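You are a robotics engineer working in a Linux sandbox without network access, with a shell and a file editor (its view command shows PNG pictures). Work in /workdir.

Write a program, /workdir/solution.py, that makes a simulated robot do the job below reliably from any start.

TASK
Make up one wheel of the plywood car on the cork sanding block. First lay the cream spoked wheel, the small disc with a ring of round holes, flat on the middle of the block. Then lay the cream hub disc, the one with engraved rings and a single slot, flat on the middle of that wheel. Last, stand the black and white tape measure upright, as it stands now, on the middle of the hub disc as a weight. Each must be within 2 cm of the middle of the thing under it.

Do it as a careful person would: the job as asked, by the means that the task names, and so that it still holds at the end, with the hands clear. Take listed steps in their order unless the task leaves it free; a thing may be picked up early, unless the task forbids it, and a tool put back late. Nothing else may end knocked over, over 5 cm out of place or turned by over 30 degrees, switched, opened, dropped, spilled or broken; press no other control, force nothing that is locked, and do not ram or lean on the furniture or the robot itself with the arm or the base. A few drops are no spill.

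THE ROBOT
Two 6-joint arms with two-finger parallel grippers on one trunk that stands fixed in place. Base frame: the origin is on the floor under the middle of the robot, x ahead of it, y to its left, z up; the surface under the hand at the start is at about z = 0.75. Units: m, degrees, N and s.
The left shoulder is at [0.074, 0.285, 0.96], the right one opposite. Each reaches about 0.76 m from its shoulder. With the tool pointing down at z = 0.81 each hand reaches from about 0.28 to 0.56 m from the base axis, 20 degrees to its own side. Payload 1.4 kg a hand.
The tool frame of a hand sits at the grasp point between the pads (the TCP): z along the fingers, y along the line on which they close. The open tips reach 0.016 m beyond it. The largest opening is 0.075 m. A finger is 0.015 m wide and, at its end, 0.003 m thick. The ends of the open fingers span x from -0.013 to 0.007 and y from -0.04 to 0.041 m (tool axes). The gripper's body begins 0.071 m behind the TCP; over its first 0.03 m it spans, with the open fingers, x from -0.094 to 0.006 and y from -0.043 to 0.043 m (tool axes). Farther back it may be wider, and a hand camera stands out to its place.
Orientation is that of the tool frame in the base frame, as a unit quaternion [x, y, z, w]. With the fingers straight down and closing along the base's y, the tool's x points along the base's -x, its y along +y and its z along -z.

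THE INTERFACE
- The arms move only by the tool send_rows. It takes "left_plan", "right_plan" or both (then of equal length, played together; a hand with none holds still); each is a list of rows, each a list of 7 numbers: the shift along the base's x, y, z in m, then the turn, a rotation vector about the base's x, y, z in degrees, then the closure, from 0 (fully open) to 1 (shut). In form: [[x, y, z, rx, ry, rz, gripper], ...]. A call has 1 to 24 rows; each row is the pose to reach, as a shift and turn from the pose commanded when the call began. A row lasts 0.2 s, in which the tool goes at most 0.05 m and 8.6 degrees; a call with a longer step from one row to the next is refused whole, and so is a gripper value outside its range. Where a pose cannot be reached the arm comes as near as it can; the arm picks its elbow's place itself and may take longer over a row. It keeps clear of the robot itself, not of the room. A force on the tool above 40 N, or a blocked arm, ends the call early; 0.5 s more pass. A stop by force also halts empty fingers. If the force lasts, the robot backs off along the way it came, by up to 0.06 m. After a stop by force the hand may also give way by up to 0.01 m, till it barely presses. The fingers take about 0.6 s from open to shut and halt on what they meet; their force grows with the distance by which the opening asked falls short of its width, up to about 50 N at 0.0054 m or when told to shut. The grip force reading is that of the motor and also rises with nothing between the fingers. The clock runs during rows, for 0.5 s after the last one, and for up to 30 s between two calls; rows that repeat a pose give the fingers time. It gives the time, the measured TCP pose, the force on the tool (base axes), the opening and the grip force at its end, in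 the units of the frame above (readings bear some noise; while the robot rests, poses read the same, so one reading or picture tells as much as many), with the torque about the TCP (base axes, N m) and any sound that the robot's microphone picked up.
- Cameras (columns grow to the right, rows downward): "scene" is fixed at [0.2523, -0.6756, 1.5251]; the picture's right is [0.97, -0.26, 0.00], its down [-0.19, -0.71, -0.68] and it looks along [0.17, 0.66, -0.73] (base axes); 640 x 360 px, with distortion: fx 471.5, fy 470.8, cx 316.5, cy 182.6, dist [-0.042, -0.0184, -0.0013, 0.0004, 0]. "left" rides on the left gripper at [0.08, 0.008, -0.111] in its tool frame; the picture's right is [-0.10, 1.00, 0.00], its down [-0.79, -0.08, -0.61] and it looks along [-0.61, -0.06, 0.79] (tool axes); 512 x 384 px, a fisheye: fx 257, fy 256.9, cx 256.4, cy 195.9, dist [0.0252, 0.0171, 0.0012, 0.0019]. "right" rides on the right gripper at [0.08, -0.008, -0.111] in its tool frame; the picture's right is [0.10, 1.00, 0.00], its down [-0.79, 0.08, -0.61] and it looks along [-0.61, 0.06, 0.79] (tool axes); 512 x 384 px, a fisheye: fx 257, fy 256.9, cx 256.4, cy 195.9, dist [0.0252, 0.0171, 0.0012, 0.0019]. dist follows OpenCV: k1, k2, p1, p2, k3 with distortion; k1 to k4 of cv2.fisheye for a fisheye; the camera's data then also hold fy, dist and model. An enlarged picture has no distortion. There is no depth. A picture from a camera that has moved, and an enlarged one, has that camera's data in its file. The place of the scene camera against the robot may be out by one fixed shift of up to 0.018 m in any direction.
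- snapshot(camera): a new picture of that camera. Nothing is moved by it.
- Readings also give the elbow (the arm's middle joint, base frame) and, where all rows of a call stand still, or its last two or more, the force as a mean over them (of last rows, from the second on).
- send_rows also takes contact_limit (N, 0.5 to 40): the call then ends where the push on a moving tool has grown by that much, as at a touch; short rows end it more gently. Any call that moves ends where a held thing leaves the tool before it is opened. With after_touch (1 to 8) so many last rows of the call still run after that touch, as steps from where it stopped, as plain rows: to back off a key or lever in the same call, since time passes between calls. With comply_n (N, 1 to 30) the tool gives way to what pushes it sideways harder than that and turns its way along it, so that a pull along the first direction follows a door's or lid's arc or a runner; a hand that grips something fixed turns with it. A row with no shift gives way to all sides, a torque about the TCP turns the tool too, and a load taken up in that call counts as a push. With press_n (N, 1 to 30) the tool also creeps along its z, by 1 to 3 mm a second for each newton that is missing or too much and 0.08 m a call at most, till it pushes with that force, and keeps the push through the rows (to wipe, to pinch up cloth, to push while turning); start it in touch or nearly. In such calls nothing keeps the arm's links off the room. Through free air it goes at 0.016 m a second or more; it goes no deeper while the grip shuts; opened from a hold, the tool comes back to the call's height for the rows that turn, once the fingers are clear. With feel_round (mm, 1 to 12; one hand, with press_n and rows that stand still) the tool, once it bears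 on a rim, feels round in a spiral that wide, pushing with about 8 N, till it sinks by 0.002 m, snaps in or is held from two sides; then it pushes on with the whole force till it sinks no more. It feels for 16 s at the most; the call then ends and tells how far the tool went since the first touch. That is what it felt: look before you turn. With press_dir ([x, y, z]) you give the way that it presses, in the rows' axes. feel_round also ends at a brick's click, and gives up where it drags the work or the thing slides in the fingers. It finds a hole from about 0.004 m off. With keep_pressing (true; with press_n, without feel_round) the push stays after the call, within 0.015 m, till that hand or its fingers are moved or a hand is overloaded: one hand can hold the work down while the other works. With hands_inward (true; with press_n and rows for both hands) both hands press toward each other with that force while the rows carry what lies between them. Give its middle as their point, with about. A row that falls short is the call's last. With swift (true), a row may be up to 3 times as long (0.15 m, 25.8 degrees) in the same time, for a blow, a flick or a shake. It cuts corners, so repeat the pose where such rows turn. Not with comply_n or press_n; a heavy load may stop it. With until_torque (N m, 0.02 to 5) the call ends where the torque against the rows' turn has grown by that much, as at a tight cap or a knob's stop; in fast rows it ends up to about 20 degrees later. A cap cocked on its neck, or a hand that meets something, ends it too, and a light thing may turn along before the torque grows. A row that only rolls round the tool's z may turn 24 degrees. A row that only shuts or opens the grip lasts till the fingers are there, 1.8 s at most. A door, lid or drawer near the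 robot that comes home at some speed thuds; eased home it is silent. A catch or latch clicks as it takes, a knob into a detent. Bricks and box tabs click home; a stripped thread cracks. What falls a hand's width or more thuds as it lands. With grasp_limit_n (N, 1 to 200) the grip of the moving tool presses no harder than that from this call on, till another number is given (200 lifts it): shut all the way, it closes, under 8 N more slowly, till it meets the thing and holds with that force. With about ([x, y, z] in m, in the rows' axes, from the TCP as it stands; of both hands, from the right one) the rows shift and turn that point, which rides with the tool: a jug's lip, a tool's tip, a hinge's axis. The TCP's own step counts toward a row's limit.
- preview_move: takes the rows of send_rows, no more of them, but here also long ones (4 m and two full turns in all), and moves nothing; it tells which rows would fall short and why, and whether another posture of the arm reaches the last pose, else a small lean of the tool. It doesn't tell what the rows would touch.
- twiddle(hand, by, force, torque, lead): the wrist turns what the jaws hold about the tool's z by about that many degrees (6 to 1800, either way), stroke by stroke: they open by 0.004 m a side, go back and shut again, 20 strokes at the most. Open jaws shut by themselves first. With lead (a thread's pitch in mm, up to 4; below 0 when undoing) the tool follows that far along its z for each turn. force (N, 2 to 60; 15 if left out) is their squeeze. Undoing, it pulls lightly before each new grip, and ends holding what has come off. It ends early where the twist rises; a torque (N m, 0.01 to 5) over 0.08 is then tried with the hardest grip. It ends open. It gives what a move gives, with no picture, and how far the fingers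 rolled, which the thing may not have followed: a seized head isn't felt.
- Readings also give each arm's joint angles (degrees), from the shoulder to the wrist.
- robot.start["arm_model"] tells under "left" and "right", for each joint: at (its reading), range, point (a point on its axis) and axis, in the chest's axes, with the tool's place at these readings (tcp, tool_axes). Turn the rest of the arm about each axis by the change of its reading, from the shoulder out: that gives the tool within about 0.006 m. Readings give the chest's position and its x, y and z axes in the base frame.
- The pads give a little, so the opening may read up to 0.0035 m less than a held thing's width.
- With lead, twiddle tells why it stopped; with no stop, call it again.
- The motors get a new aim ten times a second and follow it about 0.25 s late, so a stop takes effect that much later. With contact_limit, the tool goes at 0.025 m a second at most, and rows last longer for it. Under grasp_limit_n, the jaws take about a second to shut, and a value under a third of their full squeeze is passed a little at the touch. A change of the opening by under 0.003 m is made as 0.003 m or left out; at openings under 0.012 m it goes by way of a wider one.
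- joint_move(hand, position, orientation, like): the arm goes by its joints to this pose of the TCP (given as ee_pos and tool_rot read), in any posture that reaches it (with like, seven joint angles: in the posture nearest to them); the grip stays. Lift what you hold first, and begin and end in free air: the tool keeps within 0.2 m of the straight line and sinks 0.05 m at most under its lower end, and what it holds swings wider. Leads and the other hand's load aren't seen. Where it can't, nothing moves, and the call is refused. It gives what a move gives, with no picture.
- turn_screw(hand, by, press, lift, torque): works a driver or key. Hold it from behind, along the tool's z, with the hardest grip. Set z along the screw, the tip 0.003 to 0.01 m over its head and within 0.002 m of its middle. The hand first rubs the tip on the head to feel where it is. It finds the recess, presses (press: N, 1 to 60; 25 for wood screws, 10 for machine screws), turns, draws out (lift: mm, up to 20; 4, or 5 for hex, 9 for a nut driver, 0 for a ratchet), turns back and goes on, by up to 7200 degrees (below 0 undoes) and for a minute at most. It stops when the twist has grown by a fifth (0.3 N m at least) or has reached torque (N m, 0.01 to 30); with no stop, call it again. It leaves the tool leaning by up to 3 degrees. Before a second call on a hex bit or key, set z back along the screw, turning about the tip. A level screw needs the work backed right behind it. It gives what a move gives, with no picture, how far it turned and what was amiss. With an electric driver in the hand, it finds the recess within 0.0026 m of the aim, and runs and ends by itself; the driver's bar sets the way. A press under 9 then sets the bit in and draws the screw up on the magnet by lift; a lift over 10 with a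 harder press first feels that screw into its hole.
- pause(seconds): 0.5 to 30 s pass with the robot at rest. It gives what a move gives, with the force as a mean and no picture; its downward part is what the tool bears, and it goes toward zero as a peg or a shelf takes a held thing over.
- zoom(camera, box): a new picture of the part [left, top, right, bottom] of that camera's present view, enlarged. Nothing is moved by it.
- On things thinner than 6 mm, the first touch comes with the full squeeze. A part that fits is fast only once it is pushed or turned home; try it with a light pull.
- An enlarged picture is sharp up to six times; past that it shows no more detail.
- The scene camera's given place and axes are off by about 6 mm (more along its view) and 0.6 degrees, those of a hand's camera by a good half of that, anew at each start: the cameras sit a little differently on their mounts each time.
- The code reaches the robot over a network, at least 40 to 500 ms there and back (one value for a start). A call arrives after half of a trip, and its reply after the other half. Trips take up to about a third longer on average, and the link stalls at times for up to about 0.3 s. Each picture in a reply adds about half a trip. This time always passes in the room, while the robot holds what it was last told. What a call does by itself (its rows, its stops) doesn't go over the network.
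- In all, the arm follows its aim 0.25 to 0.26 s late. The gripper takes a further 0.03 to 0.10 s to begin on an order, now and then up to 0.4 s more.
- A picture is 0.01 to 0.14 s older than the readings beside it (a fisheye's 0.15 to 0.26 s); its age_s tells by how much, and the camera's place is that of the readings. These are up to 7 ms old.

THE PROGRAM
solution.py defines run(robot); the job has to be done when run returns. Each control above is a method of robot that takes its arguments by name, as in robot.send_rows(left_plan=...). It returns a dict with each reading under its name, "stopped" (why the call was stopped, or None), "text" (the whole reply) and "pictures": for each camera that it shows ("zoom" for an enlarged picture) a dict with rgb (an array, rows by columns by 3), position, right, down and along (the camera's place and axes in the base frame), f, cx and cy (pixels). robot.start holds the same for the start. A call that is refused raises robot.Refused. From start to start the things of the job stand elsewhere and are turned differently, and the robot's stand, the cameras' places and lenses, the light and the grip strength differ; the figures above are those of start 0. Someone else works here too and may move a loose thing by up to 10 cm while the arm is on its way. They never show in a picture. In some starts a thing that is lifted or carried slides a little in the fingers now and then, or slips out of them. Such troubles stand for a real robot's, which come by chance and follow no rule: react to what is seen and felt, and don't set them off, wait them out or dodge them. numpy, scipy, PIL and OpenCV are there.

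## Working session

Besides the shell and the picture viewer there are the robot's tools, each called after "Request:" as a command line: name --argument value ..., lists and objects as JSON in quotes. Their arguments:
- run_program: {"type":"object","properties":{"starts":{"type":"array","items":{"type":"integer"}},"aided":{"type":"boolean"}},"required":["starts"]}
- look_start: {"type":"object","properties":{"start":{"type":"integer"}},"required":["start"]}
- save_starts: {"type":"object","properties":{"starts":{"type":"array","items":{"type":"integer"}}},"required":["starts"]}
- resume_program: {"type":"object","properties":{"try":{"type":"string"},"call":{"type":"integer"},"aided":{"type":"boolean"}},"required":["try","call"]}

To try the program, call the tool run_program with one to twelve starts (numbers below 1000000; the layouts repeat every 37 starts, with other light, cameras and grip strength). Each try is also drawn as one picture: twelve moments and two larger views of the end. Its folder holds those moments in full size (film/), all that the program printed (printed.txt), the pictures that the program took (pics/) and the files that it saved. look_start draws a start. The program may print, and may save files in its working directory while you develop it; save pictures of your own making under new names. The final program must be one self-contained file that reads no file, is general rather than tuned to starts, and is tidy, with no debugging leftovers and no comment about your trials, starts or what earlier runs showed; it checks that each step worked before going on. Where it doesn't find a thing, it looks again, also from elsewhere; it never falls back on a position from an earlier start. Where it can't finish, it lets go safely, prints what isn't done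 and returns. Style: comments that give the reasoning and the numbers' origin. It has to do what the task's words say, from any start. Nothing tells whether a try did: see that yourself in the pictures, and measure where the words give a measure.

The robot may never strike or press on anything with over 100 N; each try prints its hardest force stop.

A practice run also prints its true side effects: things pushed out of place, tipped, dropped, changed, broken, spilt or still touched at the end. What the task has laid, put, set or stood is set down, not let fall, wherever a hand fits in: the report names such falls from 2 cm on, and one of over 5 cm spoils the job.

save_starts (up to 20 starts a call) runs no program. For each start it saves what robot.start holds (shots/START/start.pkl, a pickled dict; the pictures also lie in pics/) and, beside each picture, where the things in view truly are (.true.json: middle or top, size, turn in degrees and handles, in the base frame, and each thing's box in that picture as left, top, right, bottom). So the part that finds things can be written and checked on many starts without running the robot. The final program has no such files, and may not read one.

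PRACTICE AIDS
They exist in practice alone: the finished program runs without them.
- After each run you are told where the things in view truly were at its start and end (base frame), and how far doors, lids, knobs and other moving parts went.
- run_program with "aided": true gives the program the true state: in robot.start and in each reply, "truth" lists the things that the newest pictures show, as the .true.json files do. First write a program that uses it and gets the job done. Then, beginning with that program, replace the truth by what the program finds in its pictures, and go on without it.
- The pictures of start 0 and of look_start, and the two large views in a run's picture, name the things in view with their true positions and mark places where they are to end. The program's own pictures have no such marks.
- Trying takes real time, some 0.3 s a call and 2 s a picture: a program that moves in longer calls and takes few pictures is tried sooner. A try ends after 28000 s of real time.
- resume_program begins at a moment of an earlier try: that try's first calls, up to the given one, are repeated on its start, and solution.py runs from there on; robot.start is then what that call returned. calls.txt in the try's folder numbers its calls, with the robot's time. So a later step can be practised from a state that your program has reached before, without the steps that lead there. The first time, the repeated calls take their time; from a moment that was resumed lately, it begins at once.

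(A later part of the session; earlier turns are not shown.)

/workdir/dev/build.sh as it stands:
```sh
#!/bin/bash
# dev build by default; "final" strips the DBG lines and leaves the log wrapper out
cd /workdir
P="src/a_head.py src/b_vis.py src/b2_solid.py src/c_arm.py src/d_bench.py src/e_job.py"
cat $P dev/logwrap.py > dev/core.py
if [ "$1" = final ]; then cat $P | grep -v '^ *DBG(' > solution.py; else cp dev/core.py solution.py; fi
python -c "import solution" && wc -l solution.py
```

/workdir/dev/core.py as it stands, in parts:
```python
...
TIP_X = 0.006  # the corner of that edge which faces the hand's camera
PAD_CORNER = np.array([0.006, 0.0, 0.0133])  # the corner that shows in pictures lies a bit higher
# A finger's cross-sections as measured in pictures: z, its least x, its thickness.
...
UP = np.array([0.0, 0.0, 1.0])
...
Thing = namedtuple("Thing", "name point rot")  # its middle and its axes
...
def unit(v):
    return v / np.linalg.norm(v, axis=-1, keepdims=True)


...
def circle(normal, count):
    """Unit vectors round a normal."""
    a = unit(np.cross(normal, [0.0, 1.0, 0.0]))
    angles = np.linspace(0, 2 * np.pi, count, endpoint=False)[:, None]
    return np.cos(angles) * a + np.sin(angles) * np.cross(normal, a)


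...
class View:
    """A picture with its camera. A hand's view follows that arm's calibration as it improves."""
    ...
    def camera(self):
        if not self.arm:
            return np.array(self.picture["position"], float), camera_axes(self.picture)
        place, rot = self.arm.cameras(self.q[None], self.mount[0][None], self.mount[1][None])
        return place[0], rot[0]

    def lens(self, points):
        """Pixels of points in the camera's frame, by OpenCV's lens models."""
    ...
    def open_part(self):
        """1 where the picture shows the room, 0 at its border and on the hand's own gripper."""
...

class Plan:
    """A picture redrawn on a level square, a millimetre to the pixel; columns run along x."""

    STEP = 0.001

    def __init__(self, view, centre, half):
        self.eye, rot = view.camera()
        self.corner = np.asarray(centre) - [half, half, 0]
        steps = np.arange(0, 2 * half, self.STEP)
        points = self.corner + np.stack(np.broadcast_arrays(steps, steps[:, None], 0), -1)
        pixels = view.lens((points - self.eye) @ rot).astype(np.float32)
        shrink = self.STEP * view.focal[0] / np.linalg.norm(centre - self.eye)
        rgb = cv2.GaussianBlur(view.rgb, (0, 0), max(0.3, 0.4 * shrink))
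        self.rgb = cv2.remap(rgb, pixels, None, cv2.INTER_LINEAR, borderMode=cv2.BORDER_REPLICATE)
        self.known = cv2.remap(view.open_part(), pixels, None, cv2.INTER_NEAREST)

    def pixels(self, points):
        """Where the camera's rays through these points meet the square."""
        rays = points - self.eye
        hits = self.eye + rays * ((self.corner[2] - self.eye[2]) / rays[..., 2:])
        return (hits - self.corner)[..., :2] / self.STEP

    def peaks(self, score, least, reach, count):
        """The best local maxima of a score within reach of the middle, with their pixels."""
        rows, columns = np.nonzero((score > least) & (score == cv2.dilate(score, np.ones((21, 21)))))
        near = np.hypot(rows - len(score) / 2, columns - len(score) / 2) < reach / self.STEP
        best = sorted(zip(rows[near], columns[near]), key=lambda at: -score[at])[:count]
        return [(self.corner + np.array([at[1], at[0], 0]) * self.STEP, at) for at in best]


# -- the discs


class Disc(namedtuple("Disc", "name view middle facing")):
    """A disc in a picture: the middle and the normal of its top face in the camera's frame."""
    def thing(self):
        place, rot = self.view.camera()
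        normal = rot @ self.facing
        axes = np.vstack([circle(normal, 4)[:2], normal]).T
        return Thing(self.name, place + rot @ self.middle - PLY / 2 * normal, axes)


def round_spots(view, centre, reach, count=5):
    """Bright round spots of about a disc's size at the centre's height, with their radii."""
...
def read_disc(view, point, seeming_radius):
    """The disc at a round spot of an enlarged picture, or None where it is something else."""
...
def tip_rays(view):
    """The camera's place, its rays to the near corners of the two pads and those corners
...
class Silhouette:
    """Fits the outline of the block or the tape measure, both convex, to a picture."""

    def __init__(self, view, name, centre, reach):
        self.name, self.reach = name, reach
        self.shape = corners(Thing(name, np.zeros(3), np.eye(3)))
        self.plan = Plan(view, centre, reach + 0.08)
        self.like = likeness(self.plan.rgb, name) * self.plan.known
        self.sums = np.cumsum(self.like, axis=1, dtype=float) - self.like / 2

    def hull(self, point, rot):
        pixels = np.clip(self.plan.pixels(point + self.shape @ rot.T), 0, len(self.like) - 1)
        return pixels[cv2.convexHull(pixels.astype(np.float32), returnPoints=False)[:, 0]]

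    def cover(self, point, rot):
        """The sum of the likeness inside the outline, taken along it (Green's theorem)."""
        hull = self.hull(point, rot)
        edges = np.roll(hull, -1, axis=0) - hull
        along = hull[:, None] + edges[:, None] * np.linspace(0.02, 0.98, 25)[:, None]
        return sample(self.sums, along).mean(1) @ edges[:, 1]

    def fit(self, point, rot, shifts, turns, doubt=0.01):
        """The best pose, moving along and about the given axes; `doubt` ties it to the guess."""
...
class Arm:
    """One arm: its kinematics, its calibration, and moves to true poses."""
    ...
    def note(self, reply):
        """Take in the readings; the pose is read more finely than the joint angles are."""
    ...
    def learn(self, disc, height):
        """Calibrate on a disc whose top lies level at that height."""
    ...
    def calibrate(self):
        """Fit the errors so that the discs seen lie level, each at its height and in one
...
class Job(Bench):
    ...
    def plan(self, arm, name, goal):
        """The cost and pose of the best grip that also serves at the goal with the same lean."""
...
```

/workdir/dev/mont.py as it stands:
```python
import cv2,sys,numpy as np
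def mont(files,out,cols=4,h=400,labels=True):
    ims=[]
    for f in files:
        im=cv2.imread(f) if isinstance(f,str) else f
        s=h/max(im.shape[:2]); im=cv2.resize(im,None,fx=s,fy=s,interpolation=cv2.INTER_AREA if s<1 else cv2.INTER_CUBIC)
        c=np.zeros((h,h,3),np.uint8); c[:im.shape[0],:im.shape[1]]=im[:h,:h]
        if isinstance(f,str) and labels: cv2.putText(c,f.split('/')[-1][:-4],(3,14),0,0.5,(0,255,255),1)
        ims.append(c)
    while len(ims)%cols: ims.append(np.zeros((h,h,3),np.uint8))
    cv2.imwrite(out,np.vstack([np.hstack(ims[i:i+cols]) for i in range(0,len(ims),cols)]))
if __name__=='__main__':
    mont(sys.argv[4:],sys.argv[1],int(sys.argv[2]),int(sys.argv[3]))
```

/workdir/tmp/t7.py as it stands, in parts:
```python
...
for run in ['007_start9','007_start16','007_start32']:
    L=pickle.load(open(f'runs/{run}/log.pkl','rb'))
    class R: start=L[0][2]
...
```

Request:
run_program --starts '[0,4,17]' --aided true

```text
start 0: the program ran to its end; ended at 184 s after 152 calls; force stops 0; side effects: none; picture: runs/008_start0/film.png
truly, at the start (base frame, m): spoked wheel middle [0.54, -0.309, 0.751], turned 173.0 degrees; sanding block middle [0.428, -0.167, 0.765], turned -4.0 degrees; hub disc middle [0.488, -0.092, 0.751], turned 38.0 degrees; tape measure middle [0.489, 0.024, 0.783], turned 0.0 degrees; side panel middle [0.635, 0.04, 0.807], turned 18.0 degrees; dashboard middle [0.616, -0.009, 0.751], turned -109.0 degrees; windscreen frame middle [0.635, 0.068, 0.789], turned 108.0 degrees; side panel middle [0.63, 0.056, 0.757], turned 18.0 degrees; steering wheel middle [0.638, 0.054, 0.771], turned 108.0 degrees; display base middle [0.555, -0.655, 0.756], turned -90.0 degrees; console rib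 middle [0.64, -0.01, 0.751], turned -99.0 degrees; wing mirror middle [0.616, 0.139, 0.751], turned 40.0 degrees; bulkhead middle [0.658, 0.048, 0.78], turned 108.0 degrees
truly, at the end (base frame, m): spoked wheel middle [0.428, -0.169, 0.781], turned 173.0 degrees; sanding block middle [0.428, -0.167, 0.765], turned -4.0 degrees; hub disc middle [0.425, -0.168, 0.784], turned 39.0 degrees; tape measure middle [0.419, -0.17, 0.819], turned -1.0 degrees; instruction sheet middle [0.575, 0.465, 0.75], its own corners [[0.465, 0.531, 0.75], [0.476, 0.384, 0.751], [0.685, 0.398, 0.75], [0.675, 0.546, 0.75]], 100% lying open; rear bumper middle [0.629, -0.4, 0.751], turned -90.0 degrees; display base middle [0.555, -0.655, 0.756], turned -90.0 degrees; axle bar middle [0.63, -0.3, 0.751], turned -90.0 degrees; spent plywood sheet middle [0.62, 0.275, 0.751], turned 7.0 degrees; front bumper middle [0.659, -0.46, 0.751], turned -90.0 degrees
Trouble: the tape measure is no longer under the hand
done

start 4: the program ran to its end; ended at 142 s after 122 calls; force stops 0; side effects: none; picture: runs/008_start4/film.png
truly, at the start (base frame, m): spoked wheel middle [0.386, -0.152, 0.751], turned -30.0 degrees; sanding block middle [0.383, -0.037, 0.765], turned 37.0 degrees; hub disc middle [0.481, -0.012, 0.751], turned 34.0 degrees; tape measure middle [0.398, 0.055, 0.783], turned 0.0 degrees; side panel middle [0.585, 0.09, 0.807], turned 18.0 degrees; dashboard middle [0.566, 0.041, 0.751], turned -109.0 degrees; windscreen frame middle [0.585, 0.118, 0.789], turned 108.0 degrees; side panel middle [0.58, 0.106, 0.757], turned 18.0 degrees; steering wheel middle [0.588, 0.104, 0.771], turned 108.0 degrees; console rib middle [0.59, 0.04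, 0.751], turned -99.0 degrees; bulkhead middle [0.608, 0.098, 0.78], turned 108.0 degrees; wing mirror middle [0.566, 0.189, 0.751], turned 40.0 degrees; wing mirror middle [0.605, -0.04, 0.751], turned -116.0 degrees; seat side middle [0.592, -0.076, 0.751], turned -68.0 degrees; axle bar middle [0.624, -0.002, 0.751], turned -102.0 degrees; belly plate middle [0.622, 0.173, 0.751], turned -78.0 degrees
truly, at the end (base frame, m): spoked wheel middle [0.384, -0.037, 0.781], turned -31.0 degrees; sanding block middle [0.383, -0.037, 0.765], turned 37.0 degrees; hub disc middle [0.384, -0.037, 0.784], turned 24.0 degrees; tape measure middle [0.384, -0.038, 0.819], turned 0.0 degrees; instruction sheet middle [0.525, 0.515, 0.75], its own corners [[0.415, 0.581, 0.75], [0.426, 0.434, 0.751], [0.635, 0.448, 0.75], [0.625, 0.596, 0.75]], 100% lying open; display base middle [0.505, -0.605, 0.756], turned -90.0 degrees; rear bumper middle [0.579, -0.35, 0.751], turned -90.0 degrees; spent plywood sheet middle [0.57, 0.325, 0.751], turned 7.0 degrees; front bumper middle [0.609, -0.41, 0.751], turned -90.0 degrees; axle bar middle [0.58, -0.25, 0.751], turned -90.0 degrees; wing mirror middle [0.566, 0.189, 0.751], turned 40.0 degrees; wood chip middle [0.478, -0.076, 0.751], turned -102.0 degrees; nose panel middle [0.631, -0.25, 0.751], turned -90.0 degrees
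done

start 17: the program ran to its end; ended at 277 s after 192 calls; force stops 0; side effects: none; picture: runs/008_start17/film.png
truly, at the start (base frame, m): spoked wheel middle [0.393, -0.039, 0.751], turned -94.0 degrees; sanding block middle [0.402, 0.061, 0.765], turned 158.0 degrees; hub disc middle [0.484, 0.05, 0.751], turned -158.0 degrees; tape measure middle [0.365, 0.189, 0.783], turned 0.0 degrees; wing mirror middle [0.566, 0.239, 0.751], turned 40.0 degrees; side panel middle [0.585, 0.14, 0.807], turned 18.0 degrees; windscreen frame middle [0.585, 0.169, 0.789], turned 108.0 degrees; side panel middle [0.58, 0.156, 0.757], turned 18.0 degrees; steering wheel middle [0.588, 0.155, 0.771], turned 108.0 degrees; spent plywood sheet middle [0.57, 0.375, 0.751], turned 7.0 degrees; bulkhead middle [0.608, 0.148, 0.78], turned 108.0 degrees; dashboard middle [0.566, 0.091, 0.751], turned -109.0 degrees; belly plate middle [0.622, 0.223, 0.751], turned -78.0 degrees; boot lid middle [0.629, 0.229, 0.757], turned -74.0 degrees; bonnet middle [0.628, 0.218, 0.76], turned -89.0 degrees; console rib middle [0.59, 0.09, 0.751], turned -99.0 degrees
truly, at the end (base frame, m): spoked wheel middle [0.403, 0.059, 0.781], turned -94.0 degrees; sanding block middle [0.402, 0.061, 0.765], turned 158.0 degrees; hub disc middle [0.484, 0.05, 0.751], turned -158.0 degrees; tape measure middle [0.365, 0.189, 0.783], turned 0.0 degrees; display base middle [0.505, -0.555, 0.756], turned -90.0 degrees; instruction sheet middle [0.525, 0.565, 0.75], its own corners [[0.415, 0.631, 0.75], [0.425, 0.484, 0.751], [0.635, 0.499, 0.75], [0.625, 0.646, 0.75]], 100% lying open; spent plywood sheet middle [0.57, 0.375, 0.751], turned 7.0 degrees; wing mirror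 middle [0.566, 0.239, 0.751], turned 40.0 degrees; rear bumper middle [0.579, -0.3, 0.751], turned -90.0 degrees; front bumper middle [0.61, -0.36, 0.751], turned -90.0 degrees; windscreen frame middle [0.585, 0.169, 0.789], turned 108.0 degrees; side panel middle [0.585, 0.14, 0.807], turned 18.0 degrees; side panel middle [0.58, 0.156, 0.757], turned 18.0 degrees
Trouble: the hub disc is no longer under the hand
Trouble: the hub disc is no longer under the hand
Trouble: the hub disc is no longer under the hand
Trouble: the hub disc is no longer under the hand
Trouble: the hub disc is no longer under the hand
Trouble: the hub disc is no longer under the hand
Trouble: the hub disc is no longer under the hand
Trouble: the hub disc is no longer under the hand
not done
```

```bash
cd /workdir && cat runs/008_start0/out.txt; echo; head -75 runs/008_start17/out.txt | tail -50
```

```text
[1] solid scene sanding block [ 432.9 -178.9  765. ] -4 0.74
[4] solid scene tape measure [496.3  13.4 783. ] 22 0.39
[4] STEP spoked wheel arm costs [0.6 inf] t 0.0
[8] tips right False [0. 0. 0.]
[8] solid right sanding block [ 416.4 -168.5  765. ] -1 0.8
[11] tips right False [0. 0. 0.]
[11] solid right sanding block [ 411.1 -172.6  765. ] 178 0.85
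[12] disc right spoked wheel raw [ 532.5 -306.4  748.5] 2.14 cal [ 541.5 -303.   753. ] 0.01 True
[12] solid right sanding block [ 418.9 -169.9  765. ] -180 0.82
[15] tips right False [-0.1 -0.  -0.5]
[15] solid right sanding block [ 423.  -169.8  765. ] -1 0.7
[16] disc right spoked wheel raw [ 543.6 -301.5  752.9] 0.46 cal [ 542.6 -303.4  752.9] 0.04 True
[16] solid right sanding block [ 427.8 -164.9  765. ] 177 0.71
[16] solid right tape measure [484.8  31.  783. ] 124 0.36
[19] tips right False [ 0.2  0.5 -0.7]
[20] disc right spoked wheel raw [ 545.  -301.3  753.2] 0.36 cal [ 544.4 -306.1  753.1] 0.02 True
[20]  grip right 0.8 [ 544.8 -306.1  766.6] 0 5
[23] disc right spoked wheel raw [ 544.2 -306.5  753.2] 0.05 cal [ 544.2 -306.3  753.1] 0.03 True
[33]   touch miss along, across, up [ 0.8 -0.5  2.8] tool [ 2.7  0.5 17.6] roll 0.2 F [-1.0, 0.5, 5.5]
[43]   touch miss along, across, up [-2.4 -0.9  3.2] tool [-0.5  0.9 18.3] roll 0.01 F [-2.3, 0.1, 5.2]
[50]   touch miss along, across, up [ 1.5 -0.6  2.7] tool [ 3.4  0.6 17.5] roll 0.04 F [2.7, -1.0, 6.8]
[51]   width 0.0292
[51]  put [ 429.9 -164.9  799.3] 0 5
[51]   routes [1.  2.3 2.1 3.4 3.9 4.9]
[53]   held [ 3.3  0.4 18.1] was [ 3.7 -0.  17.5] 0.5 0.0292
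[55] solid right sanding block [ 432.1 -164.5  765. ] 175 0.85
[55] solid right tape measure [499.2  32.4 783. ] 9 0.38
[56]   held [ 3.3  0.4 18.2] was [ 3.3  0.4 18.1] 0.4 0.0292
[63]   release miss [-0.2 -0.3  0. ] F [-0.7, -1.5, 2.3]
[68] tips right True [-1.6 -1.7 -3.7]
[68] solid right sanding block [ 430.5 -163.6  765. ] 175 0.75
[70] disc right spoked wheel raw [ 431.7 -164.5  782.2] 0.19 cal [ 431.6 -164.3  782.4] 0.17 True
[70] solid right sanding block [ 430.6 -163.4  765. ] -5 0.74
[70]  placed spoked wheel [ 1.1 -0.9  0.9]
[70] STEP hub disc arm costs [ 1.7 14.2] t 81.3
[72] solid right sanding block [ 430.4 -163.9  765. ] 175 0.76
[74] disc right spoked wheel raw [ 431.4 -164.8  782.4] 0.12 cal [ 431.4 -164.7  782.5] 0.11 True
[74] solid right sanding block [ 430.3 -163.6  765. ] -5 0.76
[76] solid right sanding block [ 429.4 -161.3  765. ] -6 0.79
[77] disc right hub disc raw [492.7 -87.2 753.1] 0.34 cal [492.8 -87.2 753. ] 0.31 True
[77] solid right sanding block [ 429.4 -161.2  765. ] 175 0.79
[77]  grip right 2.6 [492.4 -87.1 766.8] -10 10
[80] disc right hub disc raw [492.5 -87.7 753. ] 0.08 cal [492.7 -87.9 753. ] 0.05 True
[88]   touch miss along, across, up [ 1.   0.7 -0.9] tool [ 3.1 -0.8 14.1] roll 0.18 F [0.5, -0.2, 4.0]
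[89]   width 0.0288
[89]  put [ 432.5 -164.9  799.3] -10 10
[89]   routes [1.1 2.1 2.1 3.1 3.9 4.9]
[91]   held [ 3.2 -0.9 14.5] was [ 3.6 -0.  14.2] 0.8 0.0288
[93] solid right sanding block [ 432.  -160.8  765. ] -5 0.75
[94] disc right spoked wheel raw [ 431.4 -164.7  782.4] 0.02 cal [ 431.3 -164.6  782.5] 0.02 True
[94] solid right sanding block [ 431.9 -160.8  765. ] -6 0.75
[94] solid right tape measure [500.9  28.9 783. ] 2 0.56
[95]   held [ 3.1 -0.9 14.8] was [ 3.2 -0.9 14.5] 0.8 0.0288
[99]   release miss [-0.5 -0.1  1.2] F [0.7, 0.7, 1.4]
[103] solid right sanding block [ 430.7 -164.1  765. ] -6 0.73
[104] disc right hub disc raw [ 429.7 -163.5  784.7] 0.27 cal [ 429.6 -163.3  784.9] 0.25 True
[104] solid right sanding block [ 430.7 -163.8  765. ] -6 0.73
[104]  placed hub disc [-1.7  1.3  0.9]
[104] STEP tape measure arm costs [ 3.  10.7] t 120.4
[106] solid right sanding block [ 431.  -163.7  765. ] -5 0.73
[107] disc right hub disc raw [ 429.7 -163.4  785. ] 0.29 cal [ 429.6 -163.2  785.2] 0.27 True
[107] solid right sanding block [ 431.  -163.6  765. ] 174 0.73
[109] solid right tape measure [495.4  29.9 783. ] -177 0.58
[109]  grip right 4.8 [495.4  29.9 800. ] 2.5605666672605594 25
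[112] solid right tape measure [496.4  29.5 783. ] 176 0.9
[116] solid right tape measure [508.4  34.2 783. ] 23 0.37
Trouble: the tape measure is no longer under the hand
[118] STEP tape measure arm costs [ 8.8 22.6] t 138.6
[120] solid right sanding block [ 431.4 -165.3  765. ] 174 0.74
[121] disc right hub disc raw [ 424.6 -168.3  800.5] 5.96 cal [ 424.6 -168.3  800.5] 5.96 False
[121] solid right sanding block [ 431.4 -165.3  765. ] 174 0.76
[123] solid right tape measure [495.3  29.6 783. ] -178 0.59
[123]  grip right 5.7 [495.3  29.6 800. ] 2.0143918709542845 25
[127] solid right tape measure [496.4  29.3 783. ] -4 0.89
[132] solid right tape measure [500.9  26.9 783. ] -14 0.53
[133]   width 0.032
[133]  put [ 424.1 -168.3  850.6] -3.823902977657056 25
[133]   routes [1.6 2.8 2.1 3.1 3.9 4.9]
[135]   held tape [9.3 0.  6.6] was [ 6.7 -0.  15.6] pitch [0.  4.6 0. ] 0.89
[137] solid right sanding block [ 432.2 -161.5  765. ] -6 0.64
[138] disc right hub disc raw [ 429.4 -163.7  786.1] 0.27 cal [ 429.9 -164.1  786.2] 0.12 True
[138] solid right sanding block [ 432.7 -162.   765. ] 174 0.65
[139]   held tape [7.5 0.  8.7] was [ 6.7 -0.  15.6] pitch [0.  7.4 0. ] -1.0
[146]   release miss [-1.9 -0.1 -1.6] F [0.6, 0.2, 0.9]
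[151] solid right sanding block [ 431.3 -162.9  765. ] 175 0.3
[151] solid right tape measure [ 422.9 -165.4  819. ] -2 0.78
[151]  placed tape measure [-7.  -1.3 32.8]
done

[53] solid left sanding block [401.6  59.9 765. ] -23 0.74
[54] disc left spoked wheel raw [403.7  56.7 781.1] 0.11 cal [403.6  56.7 781.5] 0.06 True
[54] solid left sanding block [401.3  60.  765. ] 157 0.73
[54]  placed spoked wheel [ 2.3 -3.3  0. ]
[54] STEP hub disc arm costs [5.7 4.9] t 0.0
[56] solid left sanding block [401.6  59.9 765. ] -23 0.75
[57] disc left spoked wheel raw [403.7  56.8 781.5] 0.16 cal [403.6  56.7 781.8] 0.11 True
[57] solid left sanding block [401.5  59.9 765. ] 157 0.75
[59] solid left sanding block [401.   64.4 765. ] -23 0.77
[60] disc left hub disc raw [484.9  50.6 752. ] 0.31 cal [485.   50.6 752.3] 0.27 True
[60] solid left sanding block [401.   64.5 765. ] 157 0.78
[60]  grip left 4.7 [483.1  51.3 766.3] -20 20
[63] disc left hub disc raw [485.   48.5 751.8] 0.51 cal [484.2  48.3 752.2] 0.22 True
Trouble: the hub disc is no longer under the hand
[75] STEP hub disc arm costs [9.8 2.1] t 0.0
[77] solid left sanding block [400.6  60.2 765. ] -22 0.74
[78] disc left spoked wheel raw [402.7  57.  782.1] 0.02 cal [402.7  57.  782.2] 0.03 True
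[78] solid left sanding block [400.4  60.3 765. ] 157 0.75
[80] solid left sanding block [401.1  62.8 765. ] -22 0.78
[81] disc left hub disc raw [485.1  49.9 752.4] 0.21 cal [485.2  49.9 752.5] 0.2 True
[81] solid left sanding block [401.3  62.8 765. ] 157 0.79
[81]  grip left 5.5 [483.3  50.6 766.6] -20 20
[84] disc left hub disc raw [484.5  48.2 751.8] 0.15 cal [484.4  48.2 752. ] 0.1 True
Trouble: the hub disc is no longer under the hand
[94] STEP hub disc arm costs [9.4 3.1] t 0.0
[96] solid left sanding block [400.5  59.8 765. ] 157 0.76
[97] disc left spoked wheel raw [402.7  56.8 783. ] 0.08 cal [402.7  56.8 783. ] 0.07 True
[97] solid left sanding block [400.7  59.7 765. ] -23 0.76
[99] solid left sanding block [401.5  62.8 765. ] -23 0.78
[100] disc left hub disc raw [485.1  50.2 752.1] 0.33 cal [485.3  50.2 752.3] 0.31 True
[100] solid left sanding block [401.6  62.9 765. ] 157 0.78
[100]  grip left 5.9 [484.2  50.6 766.3] -20 15
[103] disc left hub disc raw [484.8  48.9 752.2] 0.14 cal [484.8  48.9 752.3] 0.11 True
Trouble: the hub disc is no longer under the hand
[113] STEP hub disc arm costs [8.8 3.8] t 0.0
[115] solid left sanding block [401.1  60.  765. ] 157 0.75
[116] disc left spoked wheel raw [403.2  57.1 782.5] 0.12 cal [403.2  57.1 782.6] 0.11 True
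[116] solid left sanding block [401.   60.1 765. ] 157 0.75
[118] solid left sanding block [401.8  62.7 765. ] 158 0.79
[119] disc left hub disc raw [485.5  50.  752.7] 0.19 cal [485.5  50.  752.8] 0.18 True
[119] solid left sanding block [401.8  62.7 765. ] 157 0.78
[119]  grip left 6.1 [484.4  50.4 766.8] -20 15
[122] disc left hub disc raw [485.   49.3 752.7] 0.12 cal [485.1  49.3 752.8] 0.11 True
Trouble: the hub disc is no longer under the hand
[128] STEP hub disc arm costs [8.2 3.8] t 0.0
[130] solid left sanding block [400.8  59.5 765. ] 158 0.75
[131] disc left spoked wheel raw [402.8  56.6 783.2] 0.08 cal [402.8  56.6 783.2] 0.08 True
[131] solid left sanding block [400.9  59.4 765. ] 157 0.76
[133] solid left sanding block [401.5  63.  765. ] 158 0.78
[134] disc left hub disc raw [485.3  50.2 752.7] 0.22 cal [485.4  50.2 752.7] 0.21 True
```

View /workdir/runs/008_start0/film.png

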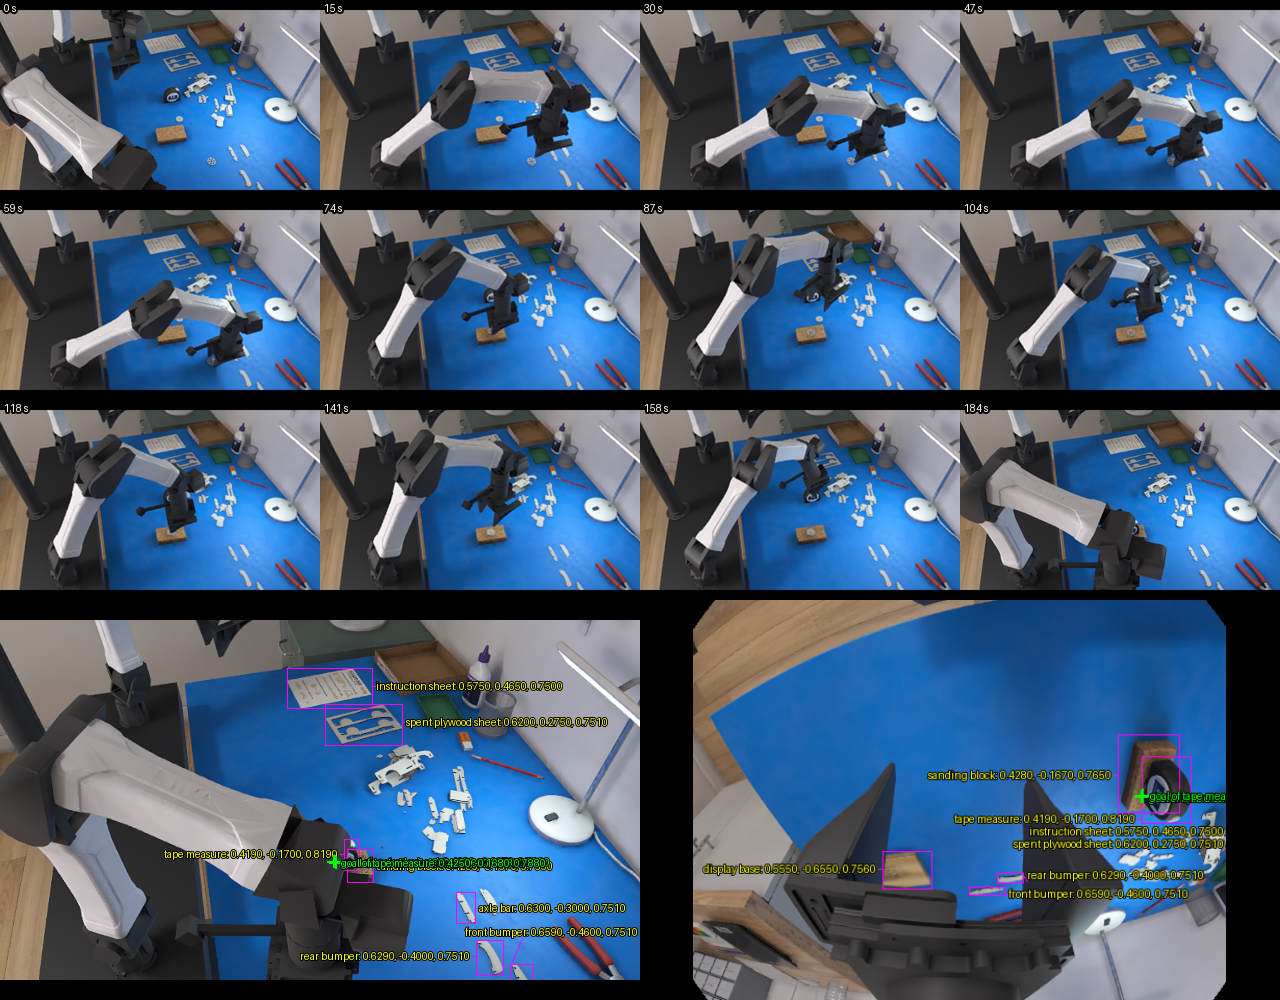

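```bash
cd /workdir && cat > dev/pic.py <<'E'
# montage of logged pictures: pic.py out cols size run:idx,idx ...
import sys,pickle,cv2,numpy as np; sys.path.insert(0,'dev')
from mont import mont
ims=[]
for a in sys.argv[4:]:
    run,idx=a.split(':'); L=pickle.load(open(f'runs/{run}/log.pkl','rb'))
    ids=[]
    for t in idx.split(','):
        ids+=list(range(int(t.split('-')[0]),int(t.split('-')[1])+1)) if '-' in t else [int(t)]
    for i in ids:
        if i>=len(L): continue
        for k,p in (L[i][2].get('pictures') or {}).items():
            im=p['rgb'][...,::-1].copy(); cv2.putText(im,f'{run} {i} {k}',(3,18),0,0.6,(0,255,255),2); ims.append(im)
mont(ims,sys.argv[1],int(sys.argv[2]),int(sys.argv[3]))
E
python dev/pic.py tmp/a.png 5 400 008_start0:8,11,15,19,68,112,116,121,132,135,139,137 008_start17:63-74,92,93
```

```text
(no output)
```

View /workdir/tmp/a.png

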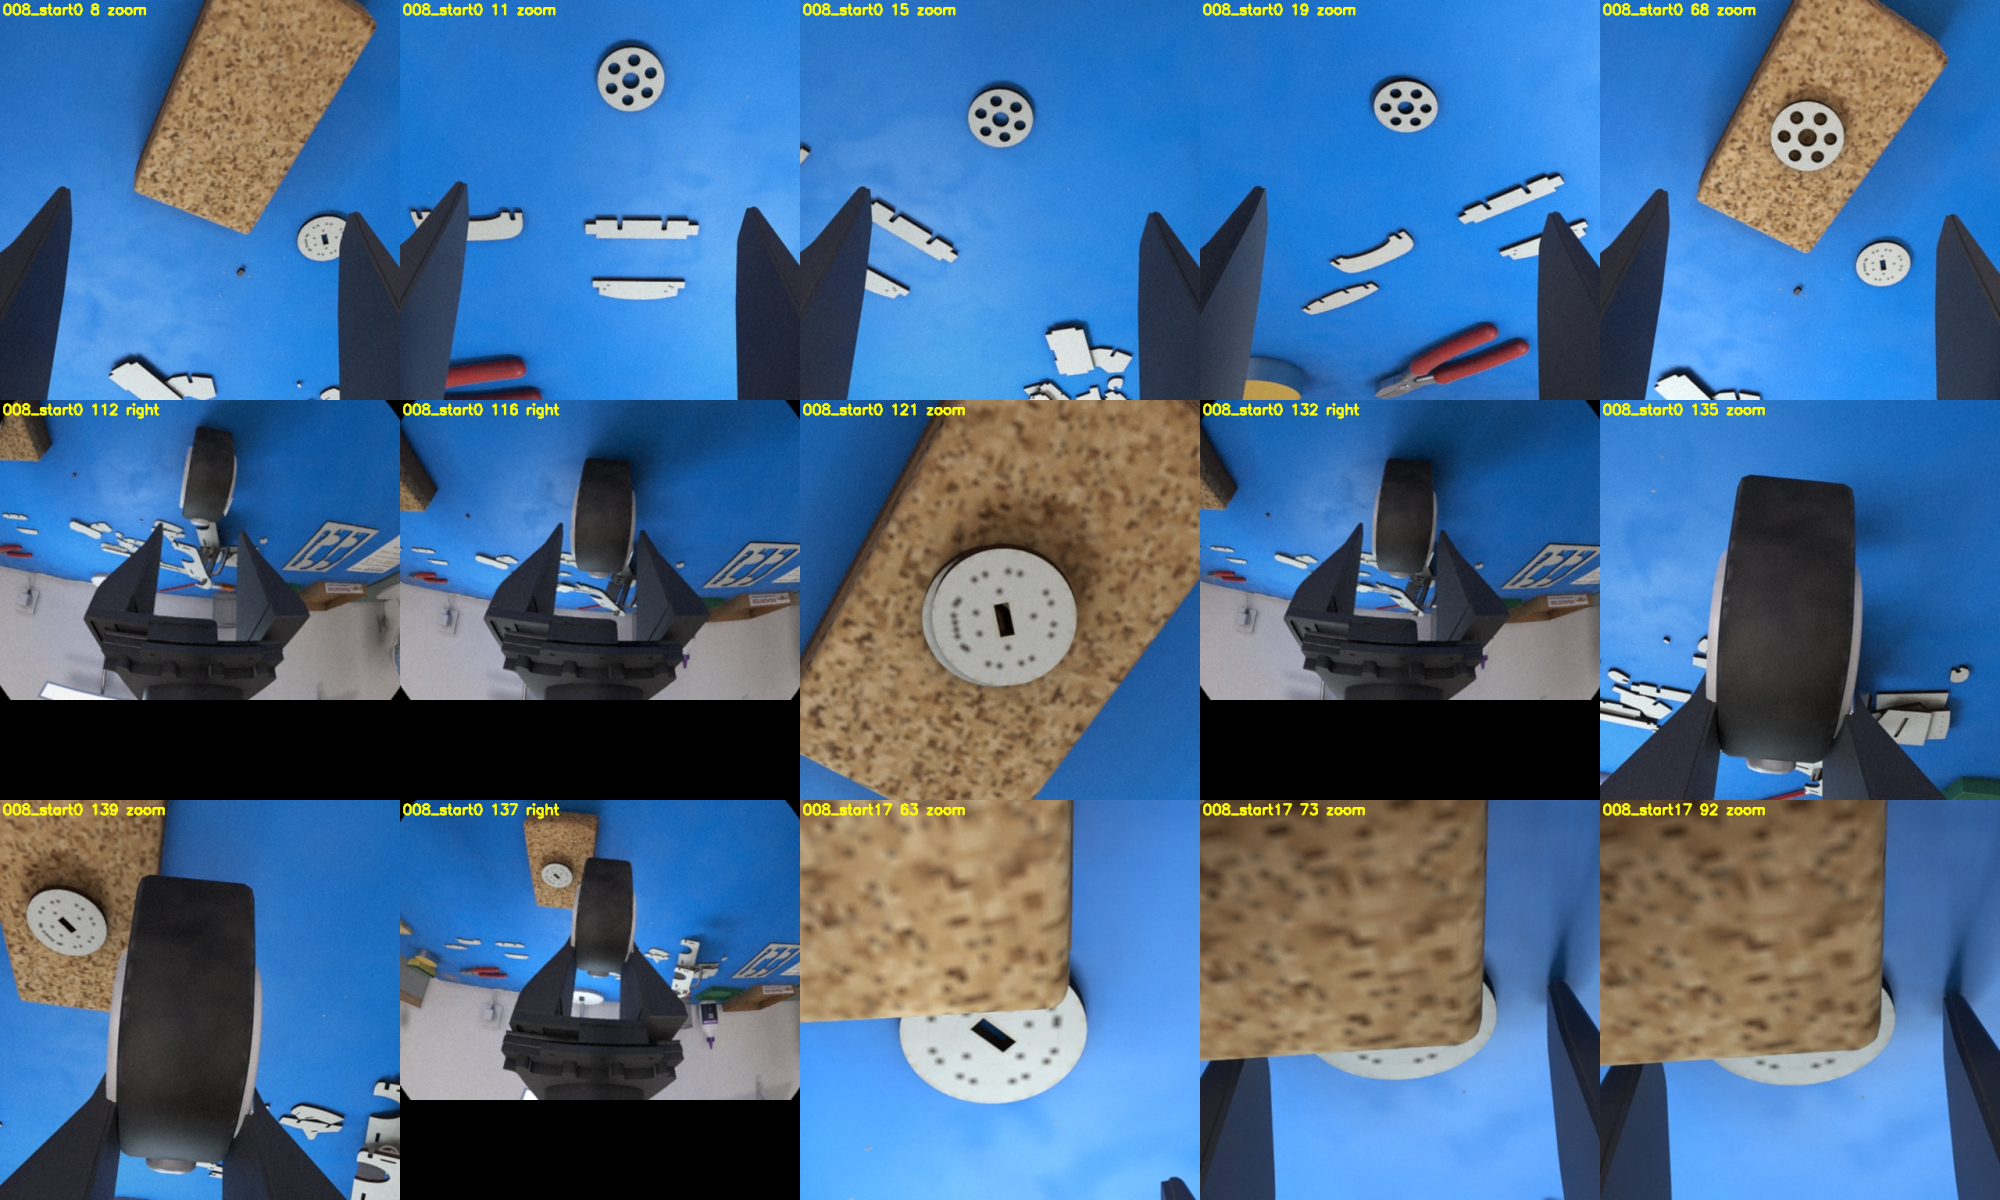

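```bash
cd /workdir && python - <<'E'
s=open('src/b_vis.py').read()
a=s.index('class Plan:'); b=s.index('# -- the discs')
s=s[:a]+'''class Plan:
    """A picture redrawn on a square in the room, a millimetre to the pixel. The square is
    level, with its columns along x, or else faces the camera."""

    STEP = 0.001

    def __init__(self, view, centre, half, level=True):
        self.eye, rot = view.camera()
        self.normal = UP if level else unit(self.eye - centre)
        self.axes = np.eye(3)[:2] if level else circle(self.normal, 4)[:2]
        self.corner = centre - half * self.axes.sum(0)
        steps = np.arange(0, 2 * half, self.STEP)
        points = self.corner + steps[:, None] * self.axes[0] + steps[:, None, None] * self.axes[1]
        pixels = view.lens((points - self.eye) @ rot).astype(np.float32)
        shrink = self.STEP * view.focal[0] / np.linalg.norm(centre - self.eye)
        rgb = cv2.GaussianBlur(view.rgb, (0, 0), max(0.3, 0.4 * shrink))
        self.rgb = cv2.remap(rgb, pixels, None, cv2.INTER_LINEAR, borderMode=cv2.BORDER_REPLICATE)
        self.known = cv2.remap(view.open_part(), pixels, None, cv2.INTER_NEAREST)

    def pixels(self, points):
        """Where the camera's rays through these points meet the square."""
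        rays = points - self.eye
        hits = self.eye + rays * ((self.corner - self.eye) @ self.normal / (rays @ self.normal))[:, None]
        return (hits - self.corner) @ self.axes.T / self.STEP

    def peaks(self, score, least, reach, count):
        """The best local maxima of a score within reach of the middle, with their pixels."""
        rows, columns = np.nonzero((score > least) & (score == cv2.dilate(score, np.ones((21, 21)))))
        near = np.hypot(rows - len(score) / 2, columns - len(score) / 2) < reach / self.STEP
        best = sorted(zip(rows[near], columns[near]), key=lambda at: -score[at])[:count]
        return [(self.corner + np.array(at[::-1]) @ self.axes * self.STEP, at) for at in best]


'''+s[b:]
open('src/b_vis.py','w').write(s)
s=open('src/b2_solid.py').read()
s=s.replace("def __init__(self, view, name, centre, reach):","def __init__(self, view, name, centre, reach, level=True):").replace("Plan(view, centre, reach + 0.08)","Plan(view, centre, reach + 0.08, level)")
open('src/b2_solid.py','w').write(s)
E
dev/build.sh
cat > tmp/t11.py <<'E'
# richer tape shape from calibrated views (facing plans), incl. held views
import sys,pickle,numpy as np,cv2; sys.path.insert(0,'dev')
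import core as S
from mont import mont
from scipy.optimize import minimize
from scipy.spatial.transform import Rotation as Rot
np.set_printoptions(precision=1,suppress=True,linewidth=200,legacy='1.25')
ANG=np.radians(np.arange(0,181,22.5))
def shape(p):
    p=p*0.001; a=np.radians(np.arange(0,181,11.25)); r=np.interp(a,ANG,p[:9])
    f,b,ht,bev=p[9:13]
    prof=np.r_[np.c_[r*np.cos(a),r*np.sin(a)],[[-b,-0.030],[-b+0.003,-0.033],[f-0.003,-0.033],[f,-0.030]]]
    return np.array([[x*k,s*h,z*k] for x,z in prof for s in(-1,1) for k,h in((1,ht-bev),(1-bev/0.033,ht))])
sets=[]
for run in ['007_start9','007_start16','007_start32']:
    L=pickle.load(open(f'runs/{run}/log.pkl','rb'))
    class R: start=L[0][2]
    T={t['name']:np.array(t['centre']) for t in R.start['truth']}
    a=S.Arm(R,'left'); k=0; views=[]; opened=True
    for n,kw,r in L:
        if 'left_ee_pos' in r: a.note(r)
        if a.width<0.04: opened=False
        if n=='snapshot' and kw['camera']=='left' and k==8 and opened: views.append(S.View(r['pictures']['left'],a))
        if n=='zoom' and kw['camera']=='left':
            k+=1; v=S.View(r['pictures']['zoom'],a)
            if k==1: a.tip_rays=S.tip_rays(v); a.calibrate()
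            elif k in(2,3):
                P=np.r_[T[S.HUB][:2],0.753]
                for s in S.round_spots(v,P,0.07):
                    d=S.read_disc(v,*s)
                    if d and d.name==S.HUB: a.learn(d,0.753); break
            else: views.append(v)
    c=np.r_[T[S.TAPE][:2],0.783]
    sil=[S.Silhouette(v,S.TAPE,c,0.0,level=False) for v in views]
    f=sil[0].fit(c,np.eye(3),np.eye(3)[:2],[S.UP]); print(run,(f.point-c)*1000,(d.thing().point-P)*1000,len(sil))
    sets.append([sil,f])
    sc=S.View([r for n,kw,r in L if n=='zoom'][0]['pictures']['zoom']); ss=S.Silhouette(sc,S.TAPE,c,0.0,level=False)
    sets.append([[ss],ss.fit(c,np.eye(3),np.eye(3)[:2],[S.UP])])
p=np.array([34]*9+[35,35,15.5,1.])
def setp(p):
    sh=shape(p)
    for sil,f in sets:
        for s in sil: s.shape=sh
for it in range(5):
    def cost(p):
        setp(p); return -sum(s.cover(f.point,f.rot) for sil,f in sets for s in sil)+5*np.sum(np.diff(p[:9],2)**2)+50*(p[0]-p[8])**2
    p=minimize(cost,p,method='Powell',options=dict(xtol=.05,ftol=1e-4)).x; print(p,cost(p))
    for st in sets:
        sil,f=st
        def pose(x): return f.point+[x[0]/1000,x[1]/1000,0],Rot.from_rotvec([0,0,x[2]],degrees=True).as_matrix()@f.rot
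        x=minimize(lambda x:-sum(s.cover(*pose(x)) for s in sil),np.zeros(3),method='Nelder-Mead',options=dict(initial_simplex=np.vstack([np.zeros(3),np.eye(3)]))).x
        st[1]=S.Thing(S.TAPE,*pose(x))
ims=[]
for sil,f in sets:
    for s in sil:
        g=s.fit(f.point,f.rot,np.eye(3)[:2],[S.UP]); print((g.point-f.point)[:2]*1000,end=' ')
        im=cv2.resize(s.plan.rgb[...,::-1].astype(np.uint8),None,fx=3,fy=3,interpolation=cv2.INTER_CUBIC)
        cv2.polylines(im,[np.int32(s.hull(f.point,f.rot)*3+1)],True,(0,255,255),1); ims.append(im[60:-60,60:-60])
    print()
mont(ims,'tmp/a.png',7,285)
E
python tmp/t11.py
```

```text
1181 solution.py
007_start9 [-2.5 -8.   0. ] [  0.2 -10.3  -1.6] 6
007_start16 [2.3 1.8 0. ] [-0.5 -2.4 -1.7] 6
007_start32 [-1.3 -5.6  0. ] [-1.5 -8.7 -1.5] 6
[34.9 34.9 35.4 35.1 34.7 33.9 33.6 33.8 34.7 34.7 34.2 16.3  3. ] -50561.518946998556
[34.8 34.8 35.5 35.2 34.6 33.9 33.8 33.9 34.5 34.7 34.4 16.4  3.1] -51002.860369446506
[34.8 34.7 35.4 35.1 34.6 33.9 33.8 34.  34.5 34.6 34.4 16.4  3.2] -51010.77997688016
[34.8 34.7 35.4 35.1 34.6 33.9 33.8 34.  34.5 34.6 34.4 16.4  3.2] -51015.836832180175
[34.8 34.7 35.4 35.1 34.6 34.  33.9 34.  34.5 34.5 34.4 16.4  3.2] -51017.02221182654
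[-1.3  0.1] [-0.4  0.5] [-1.2 -0.2] [ 1.  -1.8] [1.3 0.4] [1.8 0. ] 
[ 0.1 -0.3] 
[-0.   0.4] [-0.1  0.7] [0. 1.] [ 0.2 -1. ] [0.5 0.2] [ 0.5 -2. ] 
[0. 0.] 
[-1.1  0.3] [1.1 0.7] [-0.  -0.3] [ 0.8 -0.4] [0.  0.3] [-1.3 -2.1] 
[0. 0.] 
```

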